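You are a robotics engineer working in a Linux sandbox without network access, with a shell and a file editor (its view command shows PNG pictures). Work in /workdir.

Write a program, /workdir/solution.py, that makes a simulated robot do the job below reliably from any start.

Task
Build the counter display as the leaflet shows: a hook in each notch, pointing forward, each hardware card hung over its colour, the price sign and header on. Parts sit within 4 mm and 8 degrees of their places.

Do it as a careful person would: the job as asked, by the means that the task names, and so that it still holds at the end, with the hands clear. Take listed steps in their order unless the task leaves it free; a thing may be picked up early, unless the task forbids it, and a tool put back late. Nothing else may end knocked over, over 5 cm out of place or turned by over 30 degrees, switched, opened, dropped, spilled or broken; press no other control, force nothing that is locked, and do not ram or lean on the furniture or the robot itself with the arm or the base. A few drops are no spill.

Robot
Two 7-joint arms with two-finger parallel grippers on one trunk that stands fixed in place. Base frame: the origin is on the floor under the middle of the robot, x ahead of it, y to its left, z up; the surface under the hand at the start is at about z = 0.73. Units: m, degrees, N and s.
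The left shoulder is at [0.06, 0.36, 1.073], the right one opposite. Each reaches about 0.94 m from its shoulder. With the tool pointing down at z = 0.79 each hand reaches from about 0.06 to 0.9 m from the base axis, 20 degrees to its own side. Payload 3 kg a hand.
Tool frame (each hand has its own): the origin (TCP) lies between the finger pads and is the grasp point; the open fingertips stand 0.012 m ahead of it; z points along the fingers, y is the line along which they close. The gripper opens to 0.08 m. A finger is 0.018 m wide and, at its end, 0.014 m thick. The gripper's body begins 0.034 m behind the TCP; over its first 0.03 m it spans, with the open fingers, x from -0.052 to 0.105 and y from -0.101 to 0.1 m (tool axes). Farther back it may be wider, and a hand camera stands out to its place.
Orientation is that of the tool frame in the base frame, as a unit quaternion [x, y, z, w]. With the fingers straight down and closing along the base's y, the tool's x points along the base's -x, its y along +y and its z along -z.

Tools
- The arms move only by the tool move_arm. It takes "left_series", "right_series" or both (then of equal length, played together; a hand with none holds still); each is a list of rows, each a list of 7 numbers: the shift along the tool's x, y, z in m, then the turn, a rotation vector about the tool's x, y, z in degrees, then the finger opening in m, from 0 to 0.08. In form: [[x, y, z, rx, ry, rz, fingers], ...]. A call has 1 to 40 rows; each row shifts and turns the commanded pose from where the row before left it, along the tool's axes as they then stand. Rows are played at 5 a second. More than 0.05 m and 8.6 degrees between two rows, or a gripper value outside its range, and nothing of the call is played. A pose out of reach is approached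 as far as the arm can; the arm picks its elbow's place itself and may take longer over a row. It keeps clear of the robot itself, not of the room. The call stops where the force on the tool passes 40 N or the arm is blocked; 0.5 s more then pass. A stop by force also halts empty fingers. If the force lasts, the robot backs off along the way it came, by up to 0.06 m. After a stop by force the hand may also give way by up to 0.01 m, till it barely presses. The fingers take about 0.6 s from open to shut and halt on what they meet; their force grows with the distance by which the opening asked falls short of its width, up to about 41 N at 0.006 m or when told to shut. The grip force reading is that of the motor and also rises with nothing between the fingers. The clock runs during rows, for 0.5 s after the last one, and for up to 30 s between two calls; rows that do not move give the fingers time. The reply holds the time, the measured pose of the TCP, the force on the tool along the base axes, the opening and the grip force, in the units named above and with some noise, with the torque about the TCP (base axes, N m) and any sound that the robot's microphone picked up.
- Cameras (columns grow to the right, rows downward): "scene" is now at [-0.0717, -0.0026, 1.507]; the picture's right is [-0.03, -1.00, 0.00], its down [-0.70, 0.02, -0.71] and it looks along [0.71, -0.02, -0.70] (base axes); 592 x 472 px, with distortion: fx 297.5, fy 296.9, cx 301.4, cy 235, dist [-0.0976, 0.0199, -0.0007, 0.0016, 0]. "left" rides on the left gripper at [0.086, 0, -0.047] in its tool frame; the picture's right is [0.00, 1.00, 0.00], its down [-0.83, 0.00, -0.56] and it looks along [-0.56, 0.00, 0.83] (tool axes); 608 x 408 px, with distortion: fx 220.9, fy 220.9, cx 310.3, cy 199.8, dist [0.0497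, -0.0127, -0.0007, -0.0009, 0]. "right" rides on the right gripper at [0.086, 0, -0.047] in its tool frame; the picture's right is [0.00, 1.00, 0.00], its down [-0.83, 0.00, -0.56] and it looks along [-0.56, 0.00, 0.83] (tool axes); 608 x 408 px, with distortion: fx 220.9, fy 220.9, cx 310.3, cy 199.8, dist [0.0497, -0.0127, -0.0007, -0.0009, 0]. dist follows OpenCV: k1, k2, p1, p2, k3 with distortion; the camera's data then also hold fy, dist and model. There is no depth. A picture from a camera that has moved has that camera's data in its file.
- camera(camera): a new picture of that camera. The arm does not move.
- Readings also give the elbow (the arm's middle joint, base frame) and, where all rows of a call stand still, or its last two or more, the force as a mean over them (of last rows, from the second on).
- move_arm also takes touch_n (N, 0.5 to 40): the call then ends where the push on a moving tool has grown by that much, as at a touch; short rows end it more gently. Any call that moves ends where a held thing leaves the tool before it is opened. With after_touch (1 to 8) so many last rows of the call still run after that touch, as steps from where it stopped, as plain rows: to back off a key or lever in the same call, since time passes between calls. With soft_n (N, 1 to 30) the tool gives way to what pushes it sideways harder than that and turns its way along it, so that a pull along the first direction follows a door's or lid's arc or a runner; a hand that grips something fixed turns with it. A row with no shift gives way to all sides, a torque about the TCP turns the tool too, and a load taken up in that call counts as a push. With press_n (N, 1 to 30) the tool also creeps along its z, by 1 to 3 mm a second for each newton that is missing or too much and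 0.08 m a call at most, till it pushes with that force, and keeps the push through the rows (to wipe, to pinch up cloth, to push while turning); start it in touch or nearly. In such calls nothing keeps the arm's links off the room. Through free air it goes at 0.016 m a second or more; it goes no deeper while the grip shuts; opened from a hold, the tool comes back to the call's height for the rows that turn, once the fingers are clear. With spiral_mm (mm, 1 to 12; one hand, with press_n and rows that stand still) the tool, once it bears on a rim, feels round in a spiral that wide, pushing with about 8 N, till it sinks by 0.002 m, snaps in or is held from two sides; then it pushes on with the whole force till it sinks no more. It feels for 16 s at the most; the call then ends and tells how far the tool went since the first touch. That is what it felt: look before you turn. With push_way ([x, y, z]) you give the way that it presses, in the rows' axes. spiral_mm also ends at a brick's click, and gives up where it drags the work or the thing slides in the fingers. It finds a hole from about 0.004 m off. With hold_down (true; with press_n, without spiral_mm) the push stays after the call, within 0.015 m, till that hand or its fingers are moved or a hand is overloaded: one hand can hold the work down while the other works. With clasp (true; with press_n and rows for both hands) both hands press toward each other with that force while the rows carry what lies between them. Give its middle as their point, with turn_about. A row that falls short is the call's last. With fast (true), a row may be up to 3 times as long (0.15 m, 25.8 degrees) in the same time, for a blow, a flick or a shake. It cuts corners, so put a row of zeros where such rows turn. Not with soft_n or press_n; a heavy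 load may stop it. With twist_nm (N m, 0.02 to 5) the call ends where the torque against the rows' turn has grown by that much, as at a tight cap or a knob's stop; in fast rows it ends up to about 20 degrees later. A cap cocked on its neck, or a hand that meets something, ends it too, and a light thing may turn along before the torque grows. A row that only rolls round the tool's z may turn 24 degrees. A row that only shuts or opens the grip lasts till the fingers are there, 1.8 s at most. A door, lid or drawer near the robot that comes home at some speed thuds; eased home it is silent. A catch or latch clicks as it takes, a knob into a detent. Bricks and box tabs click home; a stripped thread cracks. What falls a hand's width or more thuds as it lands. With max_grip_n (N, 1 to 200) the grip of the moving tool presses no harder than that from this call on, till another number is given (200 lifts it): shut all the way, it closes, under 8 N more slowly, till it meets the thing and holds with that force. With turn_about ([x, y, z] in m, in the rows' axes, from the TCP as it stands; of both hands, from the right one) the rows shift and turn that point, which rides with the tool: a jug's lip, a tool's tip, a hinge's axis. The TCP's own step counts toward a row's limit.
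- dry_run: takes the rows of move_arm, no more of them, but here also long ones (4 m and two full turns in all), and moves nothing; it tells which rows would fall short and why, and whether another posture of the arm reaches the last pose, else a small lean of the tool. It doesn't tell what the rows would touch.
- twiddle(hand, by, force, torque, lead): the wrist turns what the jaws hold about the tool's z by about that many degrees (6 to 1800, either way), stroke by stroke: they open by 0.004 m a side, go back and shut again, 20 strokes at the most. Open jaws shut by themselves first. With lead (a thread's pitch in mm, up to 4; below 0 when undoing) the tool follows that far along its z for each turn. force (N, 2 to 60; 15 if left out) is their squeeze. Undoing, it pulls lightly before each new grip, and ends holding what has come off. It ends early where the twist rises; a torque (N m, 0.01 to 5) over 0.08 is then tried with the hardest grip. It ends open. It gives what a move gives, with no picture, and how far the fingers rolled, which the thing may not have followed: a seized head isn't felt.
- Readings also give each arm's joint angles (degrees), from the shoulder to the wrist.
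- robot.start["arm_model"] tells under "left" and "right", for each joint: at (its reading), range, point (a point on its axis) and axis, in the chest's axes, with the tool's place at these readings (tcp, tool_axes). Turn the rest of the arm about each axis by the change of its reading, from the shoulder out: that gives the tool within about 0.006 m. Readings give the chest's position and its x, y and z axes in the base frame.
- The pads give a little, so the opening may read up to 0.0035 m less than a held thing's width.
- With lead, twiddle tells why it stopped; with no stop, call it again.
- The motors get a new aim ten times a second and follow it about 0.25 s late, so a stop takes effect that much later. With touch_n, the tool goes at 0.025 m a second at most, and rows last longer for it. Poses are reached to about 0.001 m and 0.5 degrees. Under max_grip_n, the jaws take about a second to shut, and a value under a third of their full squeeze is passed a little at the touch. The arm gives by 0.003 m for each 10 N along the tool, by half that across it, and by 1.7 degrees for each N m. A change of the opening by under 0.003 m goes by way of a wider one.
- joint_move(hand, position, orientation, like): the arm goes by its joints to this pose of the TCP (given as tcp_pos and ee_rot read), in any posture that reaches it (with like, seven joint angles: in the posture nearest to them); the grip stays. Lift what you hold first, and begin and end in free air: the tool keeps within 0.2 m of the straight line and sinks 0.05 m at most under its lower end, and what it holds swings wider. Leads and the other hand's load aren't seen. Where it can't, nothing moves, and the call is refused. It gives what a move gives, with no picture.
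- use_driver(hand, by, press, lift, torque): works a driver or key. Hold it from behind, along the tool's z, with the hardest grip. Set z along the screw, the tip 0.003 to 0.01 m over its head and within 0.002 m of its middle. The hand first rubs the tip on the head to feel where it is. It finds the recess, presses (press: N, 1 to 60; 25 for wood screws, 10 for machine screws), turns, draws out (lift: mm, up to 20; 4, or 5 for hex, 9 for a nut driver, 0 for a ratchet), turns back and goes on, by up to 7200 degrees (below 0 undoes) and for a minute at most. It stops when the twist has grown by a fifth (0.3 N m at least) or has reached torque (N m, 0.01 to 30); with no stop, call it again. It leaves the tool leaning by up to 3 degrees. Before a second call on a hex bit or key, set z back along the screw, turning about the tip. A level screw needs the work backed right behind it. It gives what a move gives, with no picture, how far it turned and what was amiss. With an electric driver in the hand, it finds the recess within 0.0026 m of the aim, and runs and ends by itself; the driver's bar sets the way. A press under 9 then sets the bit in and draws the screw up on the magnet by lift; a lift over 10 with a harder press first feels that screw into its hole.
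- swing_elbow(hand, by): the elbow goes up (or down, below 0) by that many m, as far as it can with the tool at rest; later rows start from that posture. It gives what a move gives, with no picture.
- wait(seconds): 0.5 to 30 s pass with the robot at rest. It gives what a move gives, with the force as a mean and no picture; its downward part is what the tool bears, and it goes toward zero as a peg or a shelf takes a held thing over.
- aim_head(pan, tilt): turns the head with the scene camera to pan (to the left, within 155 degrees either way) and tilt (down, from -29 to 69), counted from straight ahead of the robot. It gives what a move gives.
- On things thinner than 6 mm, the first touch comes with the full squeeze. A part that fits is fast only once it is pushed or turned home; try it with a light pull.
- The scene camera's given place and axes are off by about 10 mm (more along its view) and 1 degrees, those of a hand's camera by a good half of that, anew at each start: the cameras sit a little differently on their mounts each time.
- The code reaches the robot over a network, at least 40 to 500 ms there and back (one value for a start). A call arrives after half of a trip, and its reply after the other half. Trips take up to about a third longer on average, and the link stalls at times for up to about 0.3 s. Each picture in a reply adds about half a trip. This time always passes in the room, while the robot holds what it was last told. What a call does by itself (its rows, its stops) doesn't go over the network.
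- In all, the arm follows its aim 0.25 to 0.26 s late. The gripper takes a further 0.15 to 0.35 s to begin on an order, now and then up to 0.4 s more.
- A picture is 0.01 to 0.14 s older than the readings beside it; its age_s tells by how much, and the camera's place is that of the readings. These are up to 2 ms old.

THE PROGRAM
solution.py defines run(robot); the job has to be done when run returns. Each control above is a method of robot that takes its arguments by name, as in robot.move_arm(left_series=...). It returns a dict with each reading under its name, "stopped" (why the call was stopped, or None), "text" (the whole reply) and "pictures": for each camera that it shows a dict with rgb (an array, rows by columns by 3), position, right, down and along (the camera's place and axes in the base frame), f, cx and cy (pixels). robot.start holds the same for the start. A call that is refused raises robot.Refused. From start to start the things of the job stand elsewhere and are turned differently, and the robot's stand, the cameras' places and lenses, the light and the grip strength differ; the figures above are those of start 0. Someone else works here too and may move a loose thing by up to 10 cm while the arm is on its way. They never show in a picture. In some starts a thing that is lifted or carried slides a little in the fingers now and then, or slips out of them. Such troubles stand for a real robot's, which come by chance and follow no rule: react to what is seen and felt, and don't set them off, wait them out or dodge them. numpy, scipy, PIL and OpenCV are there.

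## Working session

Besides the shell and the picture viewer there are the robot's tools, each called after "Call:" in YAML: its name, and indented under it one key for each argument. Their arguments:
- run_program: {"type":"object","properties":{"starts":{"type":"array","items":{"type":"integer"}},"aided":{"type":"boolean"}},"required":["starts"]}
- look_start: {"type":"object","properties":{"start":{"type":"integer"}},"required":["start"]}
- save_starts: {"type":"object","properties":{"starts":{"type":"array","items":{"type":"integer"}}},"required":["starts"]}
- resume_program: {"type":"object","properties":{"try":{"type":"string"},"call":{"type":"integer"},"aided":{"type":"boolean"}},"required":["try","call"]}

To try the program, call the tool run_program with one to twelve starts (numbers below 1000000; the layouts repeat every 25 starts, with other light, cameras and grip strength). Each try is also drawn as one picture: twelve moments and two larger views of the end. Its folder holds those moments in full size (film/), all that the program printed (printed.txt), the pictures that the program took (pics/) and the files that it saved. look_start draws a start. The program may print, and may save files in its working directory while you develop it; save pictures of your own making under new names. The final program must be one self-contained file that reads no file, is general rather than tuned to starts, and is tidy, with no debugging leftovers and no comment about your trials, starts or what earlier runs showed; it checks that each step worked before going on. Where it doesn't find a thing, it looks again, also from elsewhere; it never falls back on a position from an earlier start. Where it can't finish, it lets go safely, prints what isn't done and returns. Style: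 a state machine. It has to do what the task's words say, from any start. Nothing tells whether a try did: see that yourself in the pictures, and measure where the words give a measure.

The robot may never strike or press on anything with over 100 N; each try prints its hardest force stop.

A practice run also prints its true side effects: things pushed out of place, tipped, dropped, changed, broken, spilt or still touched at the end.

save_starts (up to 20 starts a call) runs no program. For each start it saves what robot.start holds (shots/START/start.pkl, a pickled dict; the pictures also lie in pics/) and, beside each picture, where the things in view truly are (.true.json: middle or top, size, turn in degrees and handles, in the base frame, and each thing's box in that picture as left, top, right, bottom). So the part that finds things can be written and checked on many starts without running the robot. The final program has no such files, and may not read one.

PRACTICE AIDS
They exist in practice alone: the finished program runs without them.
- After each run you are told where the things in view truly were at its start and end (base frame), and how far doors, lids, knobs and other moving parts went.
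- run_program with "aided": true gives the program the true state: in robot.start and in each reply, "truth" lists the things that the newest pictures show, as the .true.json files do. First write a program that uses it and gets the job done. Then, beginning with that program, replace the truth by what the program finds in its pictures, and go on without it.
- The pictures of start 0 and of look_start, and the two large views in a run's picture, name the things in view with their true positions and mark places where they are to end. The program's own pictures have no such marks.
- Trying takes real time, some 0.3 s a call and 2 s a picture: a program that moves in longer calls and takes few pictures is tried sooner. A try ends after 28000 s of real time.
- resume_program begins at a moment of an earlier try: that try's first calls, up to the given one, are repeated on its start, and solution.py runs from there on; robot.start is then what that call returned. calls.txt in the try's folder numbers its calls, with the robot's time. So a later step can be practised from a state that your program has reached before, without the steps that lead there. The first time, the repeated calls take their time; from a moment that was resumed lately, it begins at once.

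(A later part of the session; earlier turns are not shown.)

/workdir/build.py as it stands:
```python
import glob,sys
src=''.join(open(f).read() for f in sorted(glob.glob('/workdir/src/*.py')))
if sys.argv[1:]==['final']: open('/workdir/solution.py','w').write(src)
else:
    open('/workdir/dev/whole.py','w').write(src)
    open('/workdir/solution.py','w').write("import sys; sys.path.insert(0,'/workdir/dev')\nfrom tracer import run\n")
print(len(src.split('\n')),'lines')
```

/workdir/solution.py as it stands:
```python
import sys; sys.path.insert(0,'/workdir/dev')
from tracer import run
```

Call:
run_program:
  starts: [206,145,157,175,191,193,199,177]
  aided: true

```text
start 206: the program ran to its end; ended at 1118 s after 692 calls; force stops 0; side effects: none; picture: runs/028_start206/film.png
truly, at the start (base frame, m): display post middle [0.825, 0.11, 0.835], turned -90.0 degrees; display post middle [0.825, 0.19, 0.835], turned -90.0 degrees; display crossbar middle [0.665, -0.13, 0.76], turned -90.0 degrees; display hook middle [0.838, 0.249, 0.752], turned 139.0 degrees; display hook middle [0.632, 0.299, 0.752], turned 161.0 degrees; display hook middle [0.863, 0.136, 0.752], turned 174.0 degrees; display hook middle [0.618, 0.4, 0.742], turned 159.0 degrees; red hardware card middle [0.645, -0.361, 0.747], turned -84.0 degrees; yellow hardware card middle [0.769, -0.371, 0.747], turned -27.0 degrees; blue hardware card middle [0.69, -0.509, 0.75], turned 86.0 degrees; green hardware card middle [0.907, -0.47, 0.743], turned -2.0 degrees; price sign middle [0.625, -0.43, 0.761], turned -90.0 degrees; header sign middle [0.6, -0.13, 0.773], turned -90.0 degrees; counter display board middle [0.725, -0.13, 0.746], turned -90.0 degrees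; display plinth middle [0.787, -0.13, 0.766], turned -90.0 degrees
truly, at the end (base frame, m): display post middle [0.81, -0.28, 0.851], turned -90.0 degrees; display post middle [0.81, 0.02, 0.851], turned -90.0 degrees; display crossbar middle [0.809, -0.13, 0.918], turned -90.0 degrees; display hook middle [0.78, -0.028, 0.916], turned -90.0 degrees; display hook middle [0.78, -0.165, 0.916], turned -90.0 degrees; display hook middle [0.78, -0.232, 0.916], turned -90.0 degrees; display hook middle [0.78, -0.097, 0.916], turned -90.0 degrees; red hardware card middle [0.774, -0.028, 0.87], turned 89.0 degrees; yellow hardware card middle [0.774, -0.097, 0.87], turned 90.0 degrees; blue hardware card middle [0.774, -0.165, 0.87], turned 89.0 degrees; green hardware card middle [0.776, -0.232, 0.87], turned 90.0 degrees; price sign middle [0.749, -0.131, 0.777], turned -90.0 degrees; header sign middle [0.808, -0.131, 0.959], turned -90.0 degrees
8 cam -0.3) -> header (tilt 15 az 90 cam -0.3) real 1507 cpu 129
  approach #649 t=1047
    follow #654 header 1v trust 3.5 g/a 4.6 a 3602 e 0.93/465 d 1.1 moved 0.9 0.4 err [-0.8  0.6  0.5] (yaw -90.0 tilt 0)
    follow #656 header 2v trust 3.5 g/a 4.6 a 9880 e 0.93/757 d 0.9 moved 0.3 0.0 err [-0.9  0.4  0.6] (yaw -90.0 tilt 0)
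    hand #664 1v trust 0.7 g/a 1.1 a 3702 e 0.91/68 d 1.7 slid [-0.5  0.   0.7  0.  -0.   0. ] err [-0.4  1.4 -0.1] (yaw -90.0 tilt 0)
  carry #664 t=1073
    hand #668 1v trust 0.7 g/a 1.0 a 3764 e 0.94/59 d 1.7 slid [ 0.1  0.   0.4  0.  -0.2  0. ] err [0.6 0.2 0.4] (yaw -90.0 tilt 0)
  watch #668 t=1078
    observer dist 240 elev 16 az 161 along-y 0.91
    hand #671 2v trust 2.5 g/a 1.8 a 17143 e 0.80/1148 d 1.4 slid [ 0.2  0.  -0.5 -0.1  0.   0. ] err [ 0.6 -0.2  1.3] (yaw -90.0 tilt 0)
    gauge 2v seat [-1.   0.1 -0.4  0.  -0.   0.1] part-seat [ 0.5  0.1 47.1 -0.1  0.3 -0.3] d 0.7 err [ 0.5 -0.4  1. ] (yaw -90.0 tilt 0)
    hand #677 2v trust 2.1 g/a 1.9 a 15730 e 0.71/1043 d 1.4 slid [ 0.1 -0.   0.1  0.1 -0.1 -0. ] err [-0.3 -0.3  0.9] (yaw -90.0 tilt 0)
    gauge 2v seat [-1.1 -0.1 -0.6  0.  -0.   0.2] part-seat [ 0.6 -0.1 26.1  0.4 -0.2 -0.3] d 0.7 err [-0.3 -0.7  0.8] (yaw -90.0 tilt 0)
    touch #681 short [ 0.7 -0.1 20.9] F [-0.6  0.2  0.9] [ 3. -1. -3.]
    hand #683 2v trust 1.8 g/a 1.5 a 11669 e 0.70/733 d 1.4 slid [ 1.3 -0.  -0.4  0.1 -0.2  0.1] err [-0.2 -2.   0.7] (yaw -90.0 tilt 0)
    gauge 2v seat [-0.8  0.3 -0.1  0.  -0.   0. ] part-seat [ 0.4 -0.4  0.7  0.2 -0.2  0. ] d 0.8 err [-0.2 -0.7  0.8] (yaw -90.0 tilt 0)
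  true_up #683 t=1098
  verify #688 t=1109
    follow #690 header 2v trust 1.6 g/a 2.1 a 13950 e 0.63/1601 d 1.4 moved 2.6 0.3 err [-0.6 -0.2  2.4] (yaw -90.0 tilt 4)
    gauge 2v seat [-1.1  0.3  0.8  0.  -0.   0.1] part-seat [-1.8 -0.4  1.2 -0.2 -2.8 -0. ] d 0.6 err [-0.8  0.3  2.2] (yaw -90.0 tilt 4)
    follow #690 red card 2v trust 2.4 g/a 2.1 a 3839 e 0.67/771 d 1.2 moved 0.9 1.1 err [-1.3 -0.8  1.5] (yaw 89.0 tilt 2)
    follow #690 yellow card 2v trust 2.9 g/a 2.6 a 3375 e 0.74/791 d 1.1 moved 0.8 0.5 err [-0.7 -0.4  1. ] (yaw 90.0 tilt 2)
    follow #690 blue card 2v trust 1.9 g/a 1.3 a 3640 e 0.67/846 d 0.9 moved 1.4 0.4 err [-1.3 -0.4  1.7] (yaw 89.0 tilt 2)
    follow #690 green card 2v trust 1.3 g/a 1.2 a 2023 e 0.63/430 d 1.8 moved 1.9 0.9 err [-0.3 -1.   1.9] (yaw 90.0 tilt 2)
  finish #690 t=1109
The display is built.
end t=1118 real 1615 cpu 133 mem 375 calls 692 pics 205 troubles 0

start 145: the program ran to its end; ended at 1576 s after 798 calls; force stops 0; side effects: none; picture: runs/028_start145/film.png
truly, at the start (base frame, m): display post middle [0.825, 0.21, 0.835], turned -90.0 degrees; display post middle [0.825, 0.29, 0.835], turned -90.0 degrees; display crossbar middle [0.665, -0.03, 0.76], turned -90.0 degrees; display hook middle [0.603, 0.336, 0.752], turned -69.0 degrees; display hook middle [0.536, 0.057, 0.742], turned 13.0 degrees; display hook middle [0.875, 0.223, 0.752], turned 176.0 degrees; display hook middle [0.593, 0.26, 0.752], turned 66.0 degrees; red hardware card middle [0.629, -0.401, 0.747], turned -68.0 degrees; yellow hardware card middle [0.901, -0.403, 0.746], turned -51.0 degrees; blue hardware card middle [0.77, -0.252, 0.747], turned -26.0 degrees; green hardware card middle [0.68, -0.232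, 0.747], turned 100.0 degrees; price sign middle [0.625, -0.33, 0.761], turned -90.0 degrees; header sign middle [0.569, -0.16, 0.773], turned 89.0 degrees; counter display board middle [0.725, -0.03, 0.746], turned -90.0 degrees; display plinth middle [0.787, -0.03, 0.766], turned -90.0 degrees
truly, at the end (base frame, m): display post middle [0.81, -0.18, 0.851], turned -90.0 degrees; display post middle [0.81, 0.12, 0.851], turned -90.0 degrees; display crossbar middle [0.809, -0.03, 0.918], turned -90.0 degrees; display hook middle [0.78, -0.065, 0.916], turned -90.0 degrees; display hook middle [0.78, -0.132, 0.916], turned -90.0 degrees; display hook middle [0.78, 0.072, 0.916], turned -90.0 degrees; display hook middle [0.78, 0.003, 0.916], turned -90.0 degrees; red hardware card middle [0.773, 0.072, 0.87], turned 89.0 degrees; yellow hardware card middle [0.775, 0.004, 0.87], turned 90.0 degrees; blue hardware card middle [0.775, -0.065, 0.87], turned 89.0 degrees; green hardware card middle [0.774, -0.132, 0.87], turned 89.0 degrees; price sign middle [0.749, -0.03, 0.777], turned -90.0 degrees; header sign middle [0.808, -0.031, 0.959], turned 90.0 degrees
z 90 cam +0.9) -> header (tilt 60 az 90 cam +0.9) real 2117 cpu 160
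  approach #757 t=1496
    follow #761 header 1v trust 3.3 g/a 3.9 a 4103 e 0.90/639 d 0.4 moved 0.8 0.2 err [-0.1 -1.5  1.6] (yaw 89.0 tilt 0)
    follow #763 header 2v trust 3.3 g/a 4.3 a 10056 e 0.90/1855 d 0.3 moved 0.2 0.2 err [-0.  -1.4  1.4] (yaw 89.0 tilt 0)
    hand #771 1v trust 3.3 g/a 4.6 a 7279 e 0.90/619 d 1.1 slid [-0.7 -0.  -0.2  0.   0.3  0.1] err [-0.1 -1.6  1.4] (yaw 89.0 tilt 0)
  carry #771 t=1525
    hand #774 1v trust 2.7 g/a 3.7 a 7282 e 0.81/613 d 1.2 slid [-0.8 -0.  -0.1 -0.   0.2  0.1] err [ 0.2 -1.9  1.1] (yaw 90.0 tilt 0)
  watch #774 t=1530
    observer dist 236 elev 31 az -178 along-y 0.86
    hand #777 2v trust 2.3 g/a 3.0 a 18639 e 0.74/1697 d 1.0 slid [ 0.1  0.1  0.8  0.  -0.1  0.2] err [ 0.3 -1.8  0.8] (yaw 90.0 tilt 0)
    gauge 2v seat [-1.2 -0.4 -0.2  0.  -0.   0.1] part-seat [ 1.1  1.4 47.8 -0.1  0.1 -0.2] d 0.7 err [ 0.3 -1.7  1.2] (yaw 90.0 tilt 0)
    hand #783 2v trust 2.6 g/a 3.1 a 17249 e 0.78/1652 d 1.0 slid [-0.4  0.  -0.6 -0.1  0.  -0. ] err [-0.5 -1.7  1.2] (yaw 90.0 tilt 1)
    gauge 2v seat [-1.4 -0.4 -0.7  0.  -0.   0.3] part-seat [-0.4 -0.2 26.  -0.2 -0.4 -0.4] d 0.7 err [-0.4 -1.3  0.8] (yaw 90.0 tilt 1)
    touch #787 short [ 1.2 -0.1 20.6] F [-0.1 -0.4  0.7] [ 2.  0. -3.]
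    hand #789 2v trust 2.8 g/a 3.5 a 15860 e 0.81/1567 d 1.0 slid [ 0.1 -0.  -0.7 -0.   0.  -0.1] err [ 0.1 -1.6  1.1] (yaw 90.0 tilt 0)
    gauge 2v seat [-0.1  0.4 -0.1  0.  -0.  -0. ] part-seat [-0.2 -0.9  0.6  0.1 -0.   0.4] d 0.7 err [ 0.1 -1.2  1. ] (yaw 90.0 tilt 0)
  true_up #789 t=1553
  verify #794 t=1567
    follow #796 header 2v trust 1.9 g/a 3.2 a 13730 e 0.68/1978 d 0.5 moved 1.9 0.5 err [ 0.2 -0.7  1.4] (yaw 90.0 tilt 3)
    gauge 2v seat [-0.8 -0.4  0.5  0.  -0.   0.1] part-seat [-1.7 -0.6  1.   0.1 -3.  -0. ] d 0.3 err [-0.1 -0.7  2. ] (yaw 90.0 tilt 3)
    follow #796 red card 2v trust 1.0 g/a 0.8 a 1752 e 0.59/616 d 1.3 moved 1.0 1.1 err [ 0.4 -1.3  2.3] (yaw 89.0 tilt 2)
    follow #796 yellow card 2v trust 2.7 g/a 2.1 a 1807 e 0.71/620 d 1.3 moved 1.0 0.7 err [-0.2 -1.7  1.8] (yaw 90.0 tilt 2)
    follow #796 blue card 2v trust 1.6 g/a 1.2 a 1969 e 0.65/634 d 1.2 moved 1.5 0.8 err [ 0.2 -1.6  1.3] (yaw 89.0 tilt 2)
    follow #796 green card 2v trust 0.9 g/a 0.8 a 2260 e 0.59/622 d 1.2 moved 1.6 0.5 err [ 0.  -1.   3.1] (yaw 89.0 tilt 2)
  finish #796 t=1567
The display is built.
end t=1576 real 2252 cpu 165 mem 375 calls 798 pics 249 troubles 2

start 157: the program ran to its end; ended at 1332 s after 818 calls; force stops 0; side effects: none; picture: runs/028_start157/film.png
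truly, at the start (base frame, m): display post middle [0.825, 0.21, 0.835], turned -90.0 degrees; display post middle [0.825, 0.29, 0.835], turned -90.0 degrees; display crossbar middle [0.665, -0.03, 0.76], turned -90.0 degrees; display hook middle [0.941, 0.294, 0.742], turned 40.0 degrees; display hook middle [0.715, 0.37, 0.752], turned 46.0 degrees; display hook middle [0.663, 0.224, 0.752], turned -173.0 degrees; display hook middle [0.618, 0.263, 0.752], turned -173.0 degrees; red hardware card middle [0.885, -0.27, 0.747], turned 155.0 degrees; yellow hardware card middle [0.746, -0.325, 0.749], turned -111.0 degrees; blue hardware card middle [0.659, -0.304, 0.747], turned -2.0 degrees; green hardware card middle [0.878, -0.405, 0.747], turned -123.0 degrees; price sign middle [0.625, -0.33, 0.761], turned -90.0 degrees; header sign middle [0.563, -0.203, 0.773], turned -87.0 degrees; counter display board middle [0.725, -0.03, 0.746], turned -90.0 degrees; display plinth middle [0.787, -0.03, 0.766], turned -90.0 degrees
truly, at the end (base frame, m): display post middle [0.81, -0.18, 0.851], turned -90.0 degrees; display post middle [0.81, 0.12, 0.851], turned -90.0 degrees; display crossbar middle [0.809, -0.03, 0.918], turned -90.0 degrees; display hook middle [0.78, 0.071, 0.916], turned -90.0 degrees; display hook middle [0.78, 0.003, 0.916], turned -90.0 degrees; display hook middle [0.78, -0.064, 0.916], turned -90.0 degrees; display hook middle [0.78, -0.131, 0.916], turned -90.0 degrees; red hardware card middle [0.774, 0.072, 0.87], turned -93.0 degrees; yellow hardware card middle [0.775, 0.003, 0.87], turned 89.0 degrees; blue hardware card middle [0.775, -0.064, 0.87], turned 91.0 degrees; green hardware card middle [0.775, -0.132, 0.87], turned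 92.0 degrees; price sign middle [0.748, -0.03, 0.777], turned -90.0 degrees; header sign middle [0.808, -0.03, 0.959], turned -90.0 degrees
) -> header (tilt 60 az -90 cam +0.9) real 1854 cpu 144
  approach #778 t=1267
    follow #782 header 1v trust 3.0 g/a 3.6 a 3483 e 0.85/676 d 0.8 moved 2.6 0.9 err [-0.5 -1.2 -1.9] (yaw -87.0 tilt 0)
    follow #784 header 2v trust 2.9 g/a 3.8 a 8878 e 0.84/1377 d 0.3 moved 2.7 0.8 err [-0.7 -0.7  0.8] (yaw -87.0 tilt 0)
    hand #791 1v trust 3.2 g/a 3.5 a 7116 e 0.88/726 d 1.1 slid [-0.3  0.  -0.3  0.1 -0.   0. ] err [-0.3  0.5  0.5] (yaw -87.0 tilt 0)
  carry #791 t=1288
    hand #794 1v trust 2.8 g/a 3.3 a 7060 e 0.82/735 d 1.1 slid [-0.7  0.   0.5  0.  -0.2  0. ] err [-0.3 -0.9  0.8] (yaw -90.0 tilt 0)
  watch #794 t=1292
    observer dist 237 elev 31 az -179 along-y 0.86
    hand #797 2v trust 2.3 g/a 2.8 a 18691 e 0.73/1859 d 1.0 slid [-0.3 -0.2 -0.5 -0.1 -0.5 -0. ] err [-0.3 -0.1  1. ] (yaw -90.0 tilt 0)
    gauge 2v seat [-1.4  0.2  0.2  0.  -0.  -0. ] part-seat [ 0.9  0.  46.8  0.2  0.1  0. ] d 0.7 err [-0.3 -1.1  1.1] (yaw -90.0 tilt 0)
    hand #803 2v trust 2.3 g/a 3.0 a 17355 e 0.73/1799 d 1.0 slid [-0.6 -0.  -0.8  0.   0.1  0. ] err [-0.4  0.3  1.3] (yaw -90.0 tilt 0)
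    gauge 2v seat [-1.3  0.5 -0.2  0.  -0.  -0.3] part-seat [-0.2 -0.5 25.9 -0.   0.1  0.2] d 0.7 err [-0.5 -0.4  0.8] (yaw -90.0 tilt 0)
    touch #807 short [ 0.9  0.5 20.4] F [ 0.5 -0.2  0.3] [-4.  0.  3.]
    hand #809 2v trust 2.3 g/a 3.0 a 15831 e 0.73/1731 d 1.0 slid [ 0.5  0.  -0.9  0.1 -0.1  0. ] err [-0.2  0.1  1.4] (yaw -90.0 tilt 0)
    gauge 2v seat [-0.4  0.3  0.   0.  -0.  -0. ] part-seat [-0.   0.9  0.7 -0.2 -0.  -0.2] d 0.7 err [-0.3 -0.2  0.8] (yaw -90.0 tilt 0)
  true_up #809 t=1313
  verify #814 t=1325
    follow #816 header 2v trust 1.4 g/a 2.5 a 12765 e 0.59/1979 d 0.8 moved 1.6 0.6 err [ 0.1 -0.   1.2] (yaw -90.0 tilt 4)
    gauge 2v seat [ 0.1  0.1  0.7  0.  -0.   0.3] part-seat [-2.4  1.4  1.  -0.2 -2.4 -0.4] d 0.4 err [-0.2  0.2  1.8] (yaw -90.0 tilt 4)
    follow #816 red card 2v trust 1.4 g/a 1.2 a 1869 e 0.61/580 d 1.3 moved 1.0 1.1 err [-0.9 -1.6  0.7] (yaw -93.0 tilt 3)
    follow #816 yellow card 2v trust 2.4 g/a 2.0 a 1774 e 0.67/607 d 1.2 moved 1.1 0.3 err [-1.6 -0.6  1.5] (yaw 89.0 tilt 2)
    follow #816 blue card 2v trust 1.3 g/a 1.2 a 1696 e 0.58/595 d 1.3 moved 0.1 0.9 err [-1.2 -0.7  1. ] (yaw 91.0 tilt 2)
    follow #816 green card 2v trust 0.9 g/a 0.9 a 1655 e 0.55/605 d 1.3 moved 1.5 0.9 err [-1.2 -0.2  2.3] (yaw 92.0 tilt 2)
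  finish #816 t=1325
The display is built.
end t=1332 real 1968 cpu 149 mem 374 calls 818 pics 257 troubles 3

start 175: the program ran to its end; ended at 1583 s after 850 calls; force stops 0; side effects: none; picture: runs/028_start175/film.png
truly, at the start (base frame, m): display post middle [0.825, 0.21, 0.835], turned -90.0 degrees; display post middle [0.825, 0.29, 0.835], turned -90.0 degrees; display crossbar middle [0.665, -0.03, 0.76], turned -90.0 degrees; display hook middle [0.699, 0.173, 0.752], turned 85.0 degrees; display hook middle [0.886, 0.303, 0.752], turned -176.0 degrees; display hook middle [0.661, 0.362, 0.752], turned -132.0 degrees; display hook middle [0.836, 0.397, 0.752], turned 108.0 degrees; red hardware card middle [0.92, -0.284, 0.739], turned -32.0 degrees; yellow hardware card middle [0.667, -0.393, 0.747], turned 175.0 degrees; blue hardware card middle [0.703, -0.453, 0.748], turned 117.0 degrees; green hardware card middle [0.855, -0.368, 0.747], turned 171.0 degrees; price sign middle [0.625, -0.33, 0.761], turned -90.0 degrees; header sign middle [0.544, 0.102, 0.768], turned -86.0 degrees; counter display board middle [0.725, -0.03, 0.746], turned -90.0 degrees; display plinth middle [0.787, -0.03, 0.766], turned -90.0 degrees
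truly, at the end (base frame, m): display post middle [0.809, -0.18, 0.852], turned -90.0 degrees; display post middle [0.809, 0.12, 0.852], turned -90.0 degrees; display crossbar middle [0.809, -0.03, 0.918], turned -90.0 degrees; display hook middle [0.779, -0.132, 0.915], turned -90.0 degrees; display hook middle [0.779, 0.071, 0.915], turned -90.0 degrees; display hook middle [0.779, -0.065, 0.915], turned -90.0 degrees; display hook middle [0.779, 0.004, 0.915], turned -90.0 degrees; red hardware card middle [0.774, 0.071, 0.87], turned 89.0 degrees; yellow hardware card middle [0.774, 0.004, 0.87], turned 90.0 degrees; blue hardware card middle [0.773, -0.064, 0.87], turned 86.0 degrees; green hardware card middle [0.775, -0.132, 0.87], turned 90.0 degrees; price sign middle [0.748, -0.03, 0.777], turned -90.0 degrees; header sign middle [0.807, -0.031, 0.959], turned -90.0 degrees
lt 60 az 90 cam +0.9) -> header (tilt 60 az 90 cam +0.9) real 2163 cpu 154
  approach #810 t=1507
    follow #815 header 1v trust 2.7 g/a 3.7 a 3766 e 0.81/895 d 0.4 moved 1.0 0.2 err [ 0.9 -0.3  1.5] (yaw -90.0 tilt 0)
    follow #817 header 2v trust 3.0 g/a 4.0 a 9217 e 0.84/1877 d 0.3 moved 0.2 0.0 err [ 0.9 -0.1  1.5] (yaw -90.0 tilt 0)
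    hand #825 1v trust 3.2 g/a 3.3 a 7374 e 0.89/958 d 1.1 slid [-0.1  0.  -0.4 -0.1 -0.1 -0.2] err [-0.4  0.7  2. ] (yaw -90.0 tilt 0)
  carry #825 t=1536
    hand #828 1v trust 2.8 g/a 2.0 a 7305 e 0.82/958 d 1.1 slid [-0.1  0.  -0.4 -0.1 -0.  -0.1] err [0.3 0.2 1.3] (yaw -90.0 tilt 0)
  watch #828 t=1540
    observer dist 237 elev 31 az -179 along-y 0.85
    hand #831 2v trust 2.6 g/a 2.7 a 20838 e 0.78/2164 d 0.9 slid [ 0.4 -0.1 -0.3 -0.2 -0.2 -0.1] err [0.2 0.5 2.3] (yaw -90.0 tilt 0)
    gauge 2v seat [-3.   0.1 -0.1  0.  -0.   0.1] part-seat [ 2.2  0.5 46.4  0.1 -0.1 -0.3] d 0.7 err [0.3 0.7 2.2] (yaw -90.0 tilt 0)
    hand #837 2v trust 2.4 g/a 2.9 a 19349 e 0.76/2094 d 1.0 slid [ 0.7 -0.  -0.3  0.  -0.2 -0. ] err [-0.3  0.2  2.6] (yaw -90.0 tilt 1)
    gauge 2v seat [-1.7  0.8 -0.   0.  -0.  -0.4] part-seat [-1.8 -1.1 26.2  0.1  0.5  0.7] d 0.7 err [-0.3 -0.2  2.1] (yaw -90.0 tilt 1)
    touch #839 short [-0.  -0.9 20.5] F [-0.5 -0.3  1.7] [ 2. -4.  3.]
    hand #841 2v trust 2.6 g/a 2.9 a 17121 e 0.77/2006 d 1.0 slid [ 0.5 -0.   0.1  0.1 -0.2 -0. ] err [-0.3  0.3  1.7] (yaw -90.0 tilt 0)
    gauge 2v seat [-1.4  0.4  0.   0.  -0.  -0.4] part-seat [ 0.  -0.2  0.6  0.  -0.5 -0. ] d 0.7 err [-0.3  0.3  1.6] (yaw -90.0 tilt 0)
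  true_up #841 t=1560
  verify #846 t=1574
    follow #848 header 2v trust 2.0 g/a 3.1 a 14116 e 0.69/2032 d 0.6 moved 0.9 1.3 err [1.2 0.7 1.3] (yaw -90.0 tilt 4)
    gauge 2v seat [-1.2  1.7  0.3  0.  -0.  -0.8] part-seat [-1.9 -2.2  0.7  0.2 -3.2  0.9] d 0.4 err [1.1 0.6 1.9] (yaw -90.0 tilt 4)
    follow #848 red card 2v trust 1.1 g/a 1.1 a 1806 e 0.55/626 d 1.3 moved 1.1 0.7 err [0.8 0.3 1.9] (yaw 89.0 tilt 2)
    follow #848 yellow card 2v trust 1.6 g/a 1.7 a 1831 e 0.55/619 d 1.4 moved 0.4 0.7 err [-1.   0.4  0.6] (yaw 90.0 tilt 2)
    follow #848 blue card 2v trust 1.2 g/a 0.9 a 2073 e 0.62/611 d 1.5 moved 2.6 0.6 err [ 1.6 -1.2  2.7] (yaw 86.0 tilt 2)
    follow #848 green card 2v trust 0.8 g/a 0.8 a 2019 e 0.55/595 d 1.7 moved 2.2 1.6 err [-0.5  1.2  0.4] (yaw 90.0 tilt 2)
  finish #848 t=1574
The display is built.
end t=1583 real 2281 cpu 159 mem 375 calls 850 pics 261 troubles 3

start 191: the program ran to its end; ended at 1713 s after 1070 calls; force stops 0; side effects: none; picture: runs/028_start191/film.png
truly, at the start (base frame, m): display post middle [0.825, 0.16, 0.835], turned -90.0 degrees; display post middle [0.825, 0.24, 0.835], turned -90.0 degrees; display crossbar middle [0.665, -0.08, 0.76], turned -90.0 degrees; display hook middle [0.803, 0.193, 0.752], turned 85.0 degrees; display hook middle [0.722, 0.341, 0.752], turned 88.0 degrees; display hook middle [0.63, 0.17, 0.752], turned -177.0 degrees; display hook middle [0.608, 0.268, 0.752], turned 124.0 degrees; red hardware card middle [0.898, -0.198, 0.746], turned -64.0 degrees; yellow hardware card middle [0.854, -0.478, 0.747], turned 162.0 degrees; blue hardware card middle [0.641, -0.475, 0.747], turned 91.0 degrees; green hardware card middle [0.884, -0.257, 0.747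], turned -62.0 degrees; price sign middle [0.625, -0.38, 0.761], turned -90.0 degrees; header sign middle [0.6, -0.08, 0.773], turned -90.0 degrees; counter display board middle [0.725, -0.08, 0.746], turned -90.0 degrees; display plinth middle [0.787, -0.08, 0.766], turned -90.0 degrees
truly, at the end (base frame, m): display post middle [0.809, -0.23, 0.851], turned 0.0 degrees; display post middle [0.809, 0.07, 0.852], turned -90.0 degrees; display crossbar middle [0.809, -0.08, 0.918], turned -90.0 degrees; display hook middle [0.78, 0.022, 0.915], turned -90.0 degrees; display hook middle [0.78, -0.046, 0.915], turned -90.0 degrees; display hook middle [0.78, -0.181, 0.915], turned -90.0 degrees; display hook middle [0.78, -0.114, 0.915], turned -90.0 degrees; red hardware card middle [0.775, 0.022, 0.87], turned 89.0 degrees; yellow hardware card middle [0.774, -0.046, 0.87], turned 89.0 degrees; blue hardware card middle [0.774, -0.113, 0.87], turned 90.0 degrees; green hardware card middle [0.773, -0.181, 0.87], turned 92.0 degrees; price sign middle [0.748, -0.08, 0.777], turned -90.0 degrees; header sign middle [0.807, -0.081, 0.959], turned -90.0 degrees
er (tilt 60 az 90 cam +0.9) real 2412 cpu 178
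  approach #1028 t=1648
    follow #1033 header 1v trust 3.2 g/a 3.8 a 4248 e 0.89/647 d 0.4 moved 1.0 0.1 err [-0.5  0.1  2.2] (yaw -90.0 tilt 0)
    follow #1035 header 2v trust 3.3 g/a 4.1 a 10587 e 0.90/1359 d 0.3 moved 0.4 0.1 err [-0.6  0.2  1.8] (yaw -90.0 tilt 0)
    hand #1043 1v trust 3.3 g/a 3.5 a 6202 e 0.90/613 d 1.2 slid [-1.3 -0.   0.1 -0.1  0.5  0. ] err [ 0.  -0.1  0.9] (yaw -90.0 tilt 0)
  carry #1043 t=1672
    hand #1046 1v trust 2.6 g/a 1.9 a 6145 e 0.81/597 d 1.3 slid [-1.1 -0.  -0.2 -0.   0.5  0.1] err [ 0.4 -0.1  1.3] (yaw -90.0 tilt 0)
  watch #1046 t=1676
    observer dist 236 elev 31 az 162 along-y 0.81
    hand #1049 2v trust 2.2 g/a 2.7 a 19563 e 0.72/1805 d 1.0 slid [-0.4 -0.  -0.4  0.   0.1  0.1] err [ 0.4 -0.   1.3] (yaw -90.0 tilt 0)
    gauge 2v seat [-0.6 -0.4 -0.4 -0.  -0.   0.2] part-seat [ 1.3  0.5 48.4  0.3  0.2 -0.5] d 0.7 err [0.5 0.1 1.4] (yaw -90.0 tilt 0)
    hand #1055 2v trust 2.3 g/a 3.0 a 17895 e 0.74/1760 d 1.0 slid [-0.2 -0.   1.4 -0.  -0.  -0. ] err [-0.4  1.   1.1] (yaw -90.0 tilt 0)
    gauge 2v seat [-0.5 -0.7 -0.6 -0.  -0.   0.3] part-seat [-0.6 -0.4 26.1 -0.1 -0.2  0.2] d 0.7 err [-0.4 -0.   1.8] (yaw -90.0 tilt 0)
    touch #1059 short [-0.2 -1.1 21. ] F [-0.4  0.2  0.8] [-3. -4. -5.]
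    hand #1061 2v trust 2.4 g/a 3.0 a 16003 e 0.75/1655 d 1.0 slid [-0.6 -0.   1.   0.  -0.1 -0.1] err [-0.1  0.9  1.1] (yaw -90.0 tilt 0)
    gauge 2v seat [ 0.4  0.  -0.2 -0.  -0.  -0.3] part-seat [-1.2 -1.2  0.9 -0.  -0.1  0.6] d 0.7 err [-0.1  0.9  2. ] (yaw -90.0 tilt 0)
  true_up #1061 t=1694
  verify #1066 t=1706
    follow #1068 header 2v trust 1.1 g/a 2.7 a 14424 e 0.54/2007 d 0.7 moved 1.7 2.0 err [0.5 0.4 0.9] (yaw -90.0 tilt 4)
    gauge 2v seat [-0.4 -0.   1.  -0.  -0.  -0.1] part-seat [-2.  -0.7  0.1  0.1  0.2  0.5] d 0.4 err [0.4 0.3 2.4] (yaw -90.0 tilt 4)
    follow #1068 red card 2v trust 1.6 g/a 1.5 a 2172 e 0.58/682 d 1.3 moved 1.4 0.7 err [-1.2  0.1  3.6] (yaw 89.0 tilt 2)
    follow #1068 yellow card 2v trust 2.2 g/a 1.9 a 1941 e 0.64/644 d 1.3 moved 0.8 1.3 err [-1.5  0.2  2.9] (yaw 89.0 tilt 1)
    follow #1068 blue card 2v trust 0.6 g/a 0.7 a 1880 e 0.52/631 d 1.3 moved 0.7 0.8 err [-1.  -0.6  2.7] (yaw 90.0 tilt 2)
    follow #1068 green card 2v trust 0.4 g/a 0.5 a 1850 e 0.53/586 d 1.3 moved 1.5 0.6 err [-0.9  0.2  3.4] (yaw 92.0 tilt 1)
  finish #1068 t=1706
The display is built.
end t=1713 real 2532 cpu 183 mem 378 calls 1070 pics 319 troubles 3

start 193: the program ran to its end; ended at 1477 s after 997 calls; force stops 0; side effects: none; picture: runs/028_start193/film.png
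truly, at the start (base frame, m): display post middle [0.825, 0.11, 0.835], turned -90.0 degrees; display post middle [0.825, 0.19, 0.835], turned -90.0 degrees; display crossbar middle [0.659, -0.193, 0.76], turned -95.0 degrees; display hook middle [0.702, 0.216, 0.752], turned -80.0 degrees; display hook middle [0.936, 0.199, 0.738], turned 96.0 degrees; display hook middle [0.82, 0.273, 0.752], turned 47.0 degrees; display hook middle [0.527, 0.124, 0.738], turned -73.0 degrees; red hardware card middle [0.74, -0.534, 0.747], turned -62.0 degrees; yellow hardware card middle [0.901, -0.531, 0.744], turned 180.0 degrees; blue hardware card middle [0.528, -0.244, 0.738], turned 117.0 degrees; green hardware card middle [0.762, -0.384, 0.747], turned -1.0 degrees; price sign middle [0.625, -0.43, 0.761], turned -90.0 degrees; header sign middle [0.602, -0.098, 0.773], turned 88.0 degrees; counter display board middle [0.725, -0.13, 0.746], turned -90.0 degrees; display plinth middle [0.787, -0.13, 0.766], turned -90.0 degrees
truly, at the end (base frame, m): display post middle [0.809, 0.02, 0.852], turned -90.0 degrees; display post middle [0.809, -0.28, 0.852], turned -90.0 degrees; display crossbar middle [0.808, -0.131, 0.919], turned -90.0 degrees; display hook middle [0.779, -0.165, 0.915], turned -90.0 degrees; display hook middle [0.779, -0.029, 0.915], turned -90.0 degrees; display hook middle [0.779, -0.098, 0.915], turned -90.0 degrees; display hook middle [0.779, -0.234, 0.915], turned -90.0 degrees; red hardware card middle [0.774, -0.029, 0.87], turned 89.0 degrees; yellow hardware card middle [0.773, -0.097, 0.869], turned 90.0 degrees; blue hardware card middle [0.772, -0.165, 0.869], turned 88.0 degrees; green hardware card middle [0.775, -0.233, 0.87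], turned 93.0 degrees; price sign middle [0.748, -0.131, 0.777], turned -90.0 degrees; header sign middle [0.807, -0.131, 0.959], turned 90.0 degrees
 266] w6 right (tilt 15 az 90 cam -0.3) -> header (tilt 15 az 89 cam -0.3) real 2303 cpu 198
  carry #967 t=1428
    hand #970 1v trust 2.1 g/a 2.2 a 6080 e 0.91/133 d 1.8 slid [ 0.8 -0.   0.7  0.2 -0.2 -0. ] err [-0.3  0.3  0.9] (yaw 90.0 tilt 0)
  watch #970 t=1434
    observer dist 240 elev 16 az 161 along-y 0.91
    hand #973 2v trust 2.0 g/a 1.5 a 17980 e 0.76/1130 d 1.4 slid [ 0.1 -0.1  0.2  0.1 -0.  -0. ] err [-0.2  0.7  1.6] (yaw 90.0 tilt 0)
    gauge 2v seat [-0.1  0.3 -0.3 -0.  -0.1 -0.6] part-seat [-0.2 -0.  46.9 -0.1 -0.   0.2] d 0.7 err [-0.3  0.4  1.6] (yaw 90.0 tilt 0)
    hand #979 2v trust 1.9 g/a 1.6 a 16641 e 0.69/1067 d 1.4 slid [ 0.3 -0.   0.5  0.1 -0.  -0. ] err [0.1 0.6 1.7] (yaw 90.0 tilt 0)
    gauge 2v seat [-0.   0.2 -0.2 -0.  -0.1 -0.6] part-seat [-0.   0.1 25.8 -0.   0.   0.2] d 0.7 err [0.  0.4 1.6] (yaw 90.0 tilt 0)
    touch #983 short [-0.2 -1.1 20.1] F [ 0.2 -0.3  1.2] [7. 3. 4.]
    hand #985 2v trust 2.0 g/a 2.1 a 13043 e 0.70/791 d 1.4 slid [-1.5 -0.  -0.5  0.1 -0.1 -0. ] err [-0.1  1.7  1.7] (yaw 90.0 tilt 0)
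    hand #985 2v trust 2.1 g/a 2.2 a 13053 e 0.70/785 d 1.4 slid [ 0.7  0.  -0.3  0.   0.   0. ] err [-0.1  0.9  1.8] (yaw 90.0 tilt 0)
    gauge 2v seat [-0.8  0.7  0.3 -0.  -0.1 -0.6] part-seat [ 0.6 -1.   0.9  0.2  0.   0.3] d 0.7 err [-0.2  0.8  2.3] (yaw 90.0 tilt 0)
  true_up #985 t=1453
  verify #990 t=1465
    follow #992 header 2v trust 1.4 g/a 1.8 a 12337 e 0.59/1562 d 1.5 moved 1.3 1.4 err [-0.1  2.3  1.5] (yaw 90.0 tilt 4)
    gauge 2v seat [-1.7  1.1  0.7 -0.  -0.1 -0.4] part-seat [-1.5 -0.8  0.6 -0.1 -0.9  0.5] d 0.6 err [-0.1  1.4  2.3] (yaw 90.0 tilt 4)
    follow #992 red card 2v trust 1.7 g/a 1.6 a 3650 e 0.58/775 d 1.3 moved 0.7 0.8 err [-0.8  1.3  1.9] (yaw 89.0 tilt 1)
    follow #992 yellow card 2v trust 2.1 g/a 2.2 a 3187 e 0.63/785 d 1.1 moved 1.0 0.4 err [-0.5  0.4  3. ] (yaw 90.0 tilt 2)
    follow #992 blue card 2v trust 1.0 g/a 0.9 a 3525 e 0.56/841 d 0.9 moved 1.4 0.8 err [-0.1  0.4  3.4] (yaw 88.0 tilt 2)
    follow #992 green card 2v trust -0.0 g/a 0.0 a 1586 e 0.61/379 d 1.5 moved 1.1 2.0 err [-0.9 -0.   1.9] (yaw 93.0 tilt 2)
    follow #992 green card 2v trust -0.0 g/a 0.0 a 1586 e 0.61/379 d 1.5 moved 1.1 2.0 err [-0.9 -0.   1.9] (yaw 93.0 tilt 2)
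    follow #996 green card 3v trust 0.9 g/a 0.9 a 5726 e 0.57/870 d 0.6 moved 1.2 0.9 err [-0.9  0.4  2.2] (yaw 93.0 tilt 2)
  finish #996 t=1474
The display is built.
end t=1476 real 2394 cpu 204 mem 373 calls 997 pics 289 troubles 0

start 199: the program ran to its end; ended at 1251 s after 889 calls; force stops 0; side effects: none; picture: runs/028_start199/film.png
truly, at the start (base frame, m): display post middle [0.825, 0.21, 0.835], turned -90.0 degrees; display post middle [0.825, 0.29, 0.835], turned -90.0 degrees; display crossbar middle [0.665, -0.03, 0.76], turned -90.0 degrees; display hook middle [0.885, 0.352, 0.752], turned -165.0 degrees; display hook middle [0.675, 0.405, 0.752], turned -140.0 degrees; display hook middle [0.812, 0.168, 0.752], turned -98.0 degrees; display hook middle [0.708, 0.167, 0.752], turned -178.0 degrees; red hardware card middle [0.562, -0.354, 0.747], turned 4.0 degrees; yellow hardware card middle [0.76, -0.385, 0.747], turned -30.0 degrees; blue hardware card middle [0.829, -0.484, 0.743], turned 73.0 degrees; green hardware card middle [0.546, -0.255, 0.744], turned 11.0 degrees; price sign middle [0.625, -0.33, 0.761], turned -90.0 degrees; header sign middle [0.6, -0.03, 0.773], turned -90.0 degrees; counter display board middle [0.725, -0.03, 0.746], turned -90.0 degrees; display plinth middle [0.787, -0.03, 0.766], turned -90.0 degrees
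truly, at the end (base frame, m): display post middle [0.81, -0.18, 0.851], turned -90.0 degrees; display post middle [0.809, 0.12, 0.852], turned -90.0 degrees; display crossbar middle [0.809, -0.031, 0.919], turned -90.0 degrees; display hook middle [0.78, 0.004, 0.915], turned -90.0 degrees; display hook middle [0.78, -0.064, 0.915], turned -90.0 degrees; display hook middle [0.78, 0.072, 0.915], turned -90.0 degrees; display hook middle [0.78, -0.133, 0.915], turned -90.0 degrees; red hardware card middle [0.774, 0.072, 0.87], turned 90.0 degrees; yellow hardware card middle [0.774, 0.004, 0.87], turned 90.0 degrees; blue hardware card middle [0.774, -0.064, 0.87], turned 90.0 degrees; green hardware card middle [0.775, -0.133, 0.87], turned 90.0 degrees; price sign middle [0.748, -0.031, 0.777], turned -90.0 degrees; header sign middle [0.807, -0.031, 0.959], turned -90.0 degrees
z 90 cam -0.7) -> header (tilt 45 az 90 cam -0.7) real 1883 cpu 158
  approach #847 t=1193
    follow #851 header 1v trust 2.5 g/a 4.5 a 5695 e 0.79/359 d 0.5 moved 1.0 0.2 err [0.6 0.7 1. ] (yaw -90.0 tilt 0)
    follow #853 header 2v trust 2.6 g/a 4.1 a 16287 e 0.79/702 d 0.4 moved 1.1 0.1 err [ 0.7 -0.4  1.3] (yaw -90.0 tilt 0)
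    hand #861 1v trust 2.9 g/a 2.8 a 20876 e 0.85/278 d 1.7 slid [-0.1 -0.  -0.1 -0.   0.1 -0. ] err [ 0.4 -0.4  1.1] (yaw -90.0 tilt 0)
  carry #861 t=1212
    hand #865 1v trust 1.7 g/a 1.3 a 20676 e 0.83/276 d 1.7 slid [-0.3 -0.   0.6 -0.   0.5 -0. ] err [-0.2 -0.1  0.1] (yaw -90.0 tilt 0)
  watch #865 t=1216
    observer dist 236 elev 31 az 179 along-y 0.85
    hand #868 2v trust 2.6 g/a 2.1 a 34147 e 0.78/1491 d 1.2 slid [-0.5  0.1 -0.   0.   0.1  0.1] err [-0.2 -0.3  1.4] (yaw -90.0 tilt 0)
    gauge 2v seat [-1.3  0.4  0.   0.  -0.  -0.1] part-seat [ 1.3 -0.2 48.2  0.1  0.   0.1] d 0.7 err [-0.2 -0.6  1.5] (yaw -90.0 tilt 0)
    hand #874 2v trust 2.4 g/a 2.2 a 32295 e 0.75/1417 d 1.2 slid [0.1 0.  0.3 0.  0.2 0.1] err [ 0.4 -0.4  0.7] (yaw -90.0 tilt 0)
    gauge 2v seat [-0.9  0.8 -0.2  0.  -0.  -0.4] part-seat [-0.7 -0.8 26.7  0.   0.1  0.4] d 0.8 err [ 0.4 -0.9  0.7] (yaw -90.0 tilt 0)
    touch #878 short [ 1.  -2.  21.2] F [-0.5  0.2 -0.3] [-18.   0.  -1.]
    hand #880 2v trust 2.6 g/a 2.6 a 30635 e 0.78/1332 d 1.2 slid [-0.6  0.   0.  -0.   0.3 -0.1] err [-0.2 -0.7  1.5] (yaw -90.0 tilt 0)
    gauge 2v seat [-0.6 -0.2  0.   0.  -0.  -0.2] part-seat [ 0.5 -0.6  1.5  0.  -0.  -0. ] d 0.8 err [-0.2 -0.6  1.7] (yaw -90.0 tilt 0)
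  true_up #880 t=1233
  verify #885 t=1244
    follow #887 header 2v trust 2.5 g/a 3.5 a 15943 e 0.76/1454 d 0.8 moved 0.9 1.6 err [1.4 0.  0.7] (yaw -90.0 tilt 4)
    gauge 2v seat [-1.4 -0.1 -0.5  0.  -0.   0.1] part-seat [-1.2  0.1  1.3 -0.2 -3.5 -0.2] d 0.5 err [1.4 0.1 1. ] (yaw -90.0 tilt 4)
    follow #887 red card 2v trust 1.3 g/a 1.5 a 1618 e 0.54/489 d 1.5 moved 0.6 0.7 err [ 0.5 -0.4  1. ] (yaw 90.0 tilt 2)
    follow #887 yellow card 2v trust 2.0 g/a 1.6 a 1758 e 0.65/569 d 1.3 moved 1.2 0.6 err [ 0.4 -0.7  0.2] (yaw 90.0 tilt 2)
    follow #887 blue card 2v trust 1.3 g/a 1.4 a 2115 e 0.55/704 d 1.2 moved 0.5 0.3 err [ 1.5 -0.6  0.7] (yaw 90.0 tilt 2)
    follow #887 green card 2v trust 1.0 g/a 1.1 a 3383 e 0.54/848 d 1.0 moved 0.5 0.6 err [ 0.6 -0.7  0.9] (yaw 90.0 tilt 2)
  finish #887 t=1244
The display is built.
end t=1250 real 1989 cpu 162 mem 375 calls 889 pics 276 troubles 1

start 177: the program ran to its end; ended at 1508 s after 899 calls; force stops 0; side effects: none; picture: runs/028_start177/film.png
truly, at the start (base frame, m): display post middle [0.825, 0.11, 0.835], turned -90.0 degrees; display post middle [0.825, 0.19, 0.835], turned -90.0 degrees; display crossbar middle [0.689, -0.23, 0.759], turned 89.0 degrees; display hook middle [0.752, 0.162, 0.752], turned -147.0 degrees; display hook middle [0.592, 0.163, 0.752], turned 30.0 degrees; display hook middle [0.884, 0.246, 0.76], turned -66.0 degrees; display hook middle [0.62, 0.273, 0.752], turned -96.0 degrees; red hardware card middle [0.846, -0.15, 0.762], turned -73.0 degrees; yellow hardware card middle [0.665, -0.548, 0.747], turned 170.0 degrees; blue hardware card middle [0.57, -0.456, 0.747], turned -8.0 degrees; green hardware card middle [0.728, -0.448, 0.75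], turned -75.0 degrees; price sign middle [0.625, -0.43, 0.761], turned -90.0 degrees; header sign middle [0.6, -0.13, 0.773], turned -90.0 degrees; counter display board middle [0.725, -0.13, 0.746], turned -90.0 degrees; display plinth middle [0.787, -0.13, 0.766], turned -90.0 degrees
truly, at the end (base frame, m): display post middle [0.809, -0.28, 0.852], turned -90.0 degrees; display post middle [0.809, 0.02, 0.852], turned -90.0 degrees; display crossbar middle [0.809, -0.131, 0.919], turned 90.0 degrees; display hook middle [0.779, -0.097, 0.915], turned -90.0 degrees; display hook middle [0.779, -0.233, 0.915], turned -90.0 degrees; display hook middle [0.779, -0.03, 0.915], turned -90.0 degrees; display hook middle [0.779, -0.166, 0.915], turned -90.0 degrees; red hardware card middle [0.773, -0.03, 0.869], turned 90.0 degrees; yellow hardware card middle [0.774, -0.097, 0.87], turned 88.0 degrees; blue hardware card middle [0.773, -0.165, 0.869], turned 87.0 degrees; green hardware card middle [0.774, -0.233, 0.87], turned 91.0 degrees; price sign middle [0.748, -0.13, 0.777], turned -90.0 degrees; header sign middle [0.807, -0.131, 0.959], turned -90.0 degrees
/981 d 0.4 moved 0.7 0.1 err [ 0.1 -1.3  0.5] (yaw -90.0 tilt 0)
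    follow #863 header 2v trust 3.0 g/a 3.7 a 10549 e 0.85/1668 d 0.4 moved 0.2 0.0 err [ 0.1 -1.2  0.6] (yaw -90.0 tilt 0)
    hand #871 1v trust 3.6 g/a 3.4 a 5978 e 0.96/433 d 2.1 slid [-0.  -0.   0.2 -0.2  0.2 -0. ] err [-0.4 -0.7 -0.1] (yaw -90.0 tilt 0)
  carry #871 t=1460
    hand #875 1v trust 2.5 g/a 2.9 a 5836 e 0.79/432 d 2.3 slid [-0.4  0.   1.  -0.1  0.4  0.1] err [-0.  -0.1 -0.5] (yaw -90.0 tilt 0)
  watch #875 t=1465
    observer dist 247 elev 1 az 159 along-y 0.93
    hand #878 2v trust 1.7 g/a 1.1 a 15756 e 0.78/1168 d 1.3 slid [-0.1 -0.1  0.9 -0.1  0.2  0.1] err [-0.1 -0.  -0.3] (yaw -90.0 tilt 0)
    gauge 2v seat [-1.1 -0.9  0.5  0.  -0.   0. ] part-seat [ 1.   0.8 46.8  0.2 -0.  -0.3] d 0.7 err [-0.1 -0.2  0.1] (yaw -90.0 tilt 0)
    hand #884 2v trust 2.1 g/a 1.5 a 17026 e 0.79/1228 d 1.3 slid [-0.5 -0.   1.5  0.1  0.3 -0.1] err [ 0.  -0.2 -0.6] (yaw -90.0 tilt 0)
    hand #884 2v trust 2.1 g/a 1.5 a 17006 e 0.79/1226 d 1.3 slid [-0.1 -0.   0.1  0.   0.   0. ] err [ 0.  -0.2 -0.7] (yaw -90.0 tilt 0)
    gauge 2v seat [-2.1 -0.5 -0.6  0.  -0.   0.3] part-seat [ 1.2  1.2 26.4  0.1  0.4 -0. ] d 0.7 err [ 0.1 -0.4 -0.3] (yaw -90.0 tilt 0)
    touch #888 short [ 0.3  0.1 20.2] F [-0.1 -0.1  0.8] [-1. -5. -4.]
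    hand #890 2v trust 2.6 g/a 2.1 a 18050 e 0.78/1499 d 1.3 slid [-0.1 -0.   0.   0.1  0.   0. ] err [ 0.3 -0.7 -0.7] (yaw -90.0 tilt 0)
    gauge 2v seat [-1.  -0.5  0.   0.  -0.   0.1] part-seat [-0.6 -0.1  0.2 -0.2 -0.3  0. ] d 0.7 err [ 0.3 -0.7  0.1] (yaw -90.0 tilt 0)
  true_up #890 t=1486
  verify #895 t=1499
    follow #897 header 2v trust 1.2 g/a 1.9 a 18006 e 0.56/2468 d 0.6 moved 1.3 1.8 err [ 1.5 -0.5  1.1] (yaw -90.0 tilt 4)
    gauge 2v seat [-1.9 -1.   0.6  0.  -0.   0.6] part-seat [-0.1  0.6  0.5 -0.   1.3 -0.6] d 0.4 err [ 1.9 -0.4  1. ] (yaw -90.0 tilt 4)
    follow #897 red card 2v trust 1.9 g/a 1.5 a 6318 e 0.65/874 d 1.1 moved 0.8 0.2 err [ 0.9 -1.2  1.7] (yaw 90.0 tilt 2)
    follow #897 yellow card 2v trust 2.4 g/a 1.9 a 4503 e 0.67/784 d 1.1 moved 0.7 0.5 err [ 1.  -1.1  0.7] (yaw 88.0 tilt 2)
    follow #897 blue card 2v trust 0.8 g/a 0.7 a 3504 e 0.57/703 d 1.2 moved 0.9 1.8 err [ 1.3 -0.9  2.3] (yaw 87.0 tilt 2)
    follow #897 green card 2v trust 0.1 g/a 0.6 a 2396 e 0.43/453 d 1.6 moved 1.6 5.3 err [-0.1  0.4  0.5] (yaw 91.0 tilt 2)
  finish #897 t=1499
The display is built.
end t=1507 real 2232 cpu 198 mem 425 calls 899 pics 278 troubles 1
```

```bash
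cd /workdir; cp -r src /tmp/src_bak18; python build.py final; cp solution.py /tmp/final_v2.py; for s in 206 145 157 175 191 193 199 177; do echo == $s; grep -n "RAKE\|^   !\|^[a-z_]*: \|^the \|NO ERRAND\|NO OBS\|  survey" runs/028_start$s/printed.txt | cut -c1-170; done
```

```text
2883 lines
== 206
1:  survey #0 t=0
== 145
1:  survey #0 t=0
261:   ! call 516 joint_move stopped (right hand): the held thing left the tool; the commanded pose is now the measured one ['heard: thud']
262:carry: the red card has slipped out of the right hand
330:   ! call 661 joint_move  ['heard: thud']
331:carry: the blue card has slipped out of the right hand
333:   ! call 662 move_arm stopped in row 1 (right hand): the held thing left the tool; the commanded pose is now the measured  []
== 157
1:  survey #0 t=0
124:grip: the hook is not in the fingers as it should be: they stand at 0.0 mm
155:   ! call 325 joint_move  ['heard: thud']
156:carry: the hook has slipped out of the left hand
158:   ! call 326 move_arm stopped in row 2 (left hand): the held thing left the tool; the commanded pose is now the measured o []
260:   ! call 518 joint_move stopped (right hand): the held thing left the tool; the commanded pose is now the measured one ['heard: thud']
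261:carry: the red card has slipped out of the right hand
311:the yellow card sits badly and is taken again
== 175
1:  survey #0 t=0
21:  RAKE red card [ 264 -258   -2] stroke [79.7 46.  -0. ]
38:grip: the red card is not in the fingers as it should be: they stand at 0.1 mm
49:    NO OBSERVER
54:   ! call 140 joint_move stopped (right hand): the held thing left the tool; the commanded pose is now the measured one ['heard: thud']
55:carry: the red card has slipped out of the right hand
65:approach: the post is not where it was
316:the yellow card sits badly and is taken again
== 191
1:  survey #0 t=0
7:grip: the red card is not in the fingers as it should be: they stand at 0.0 mm
34:  RAKE red card [ 186 -145    3] stroke [16.1 27.7  0. ]
54:  RAKE red card [ 186 -159    6] stroke [15.6 15.5 -0. ]
79:  RAKE red card [ 184 -168    6] stroke [12. 12. -0.]
112:  RAKE red card [ 184 -173    6] stroke [ 29.2 108.1   0. ]
131:grip: the red card is not in the fingers as it should be: they stand at 0.0 mm
138:grip: the red card is not in the fingers as it should be: they stand at 0.2 mm
153:  RAKE red card [ 243 -262   -3] stroke [58.1 33.4 -0. ]
== 193
1:  survey #0 t=0
13:  RAKE yellow card [ 177 -400    5] stroke [108.2  28.7  -0. ]
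52:    NO OBSERVER
331:the yellow card sits badly and is taken again
== 199
1:  survey #0 t=0
203:carry: the hook has slipped out of the left hand
211:    NO OBSERVER
== 177
1:  survey #0 t=0
20:  survey #79 t=188
65:the post sits badly and is taken again
262:   ! call 554 joint_move stopped (left hand): the held thing left the tool; the commanded pose is now the measured one []
263:carry: the hook has slipped out of the left hand
```

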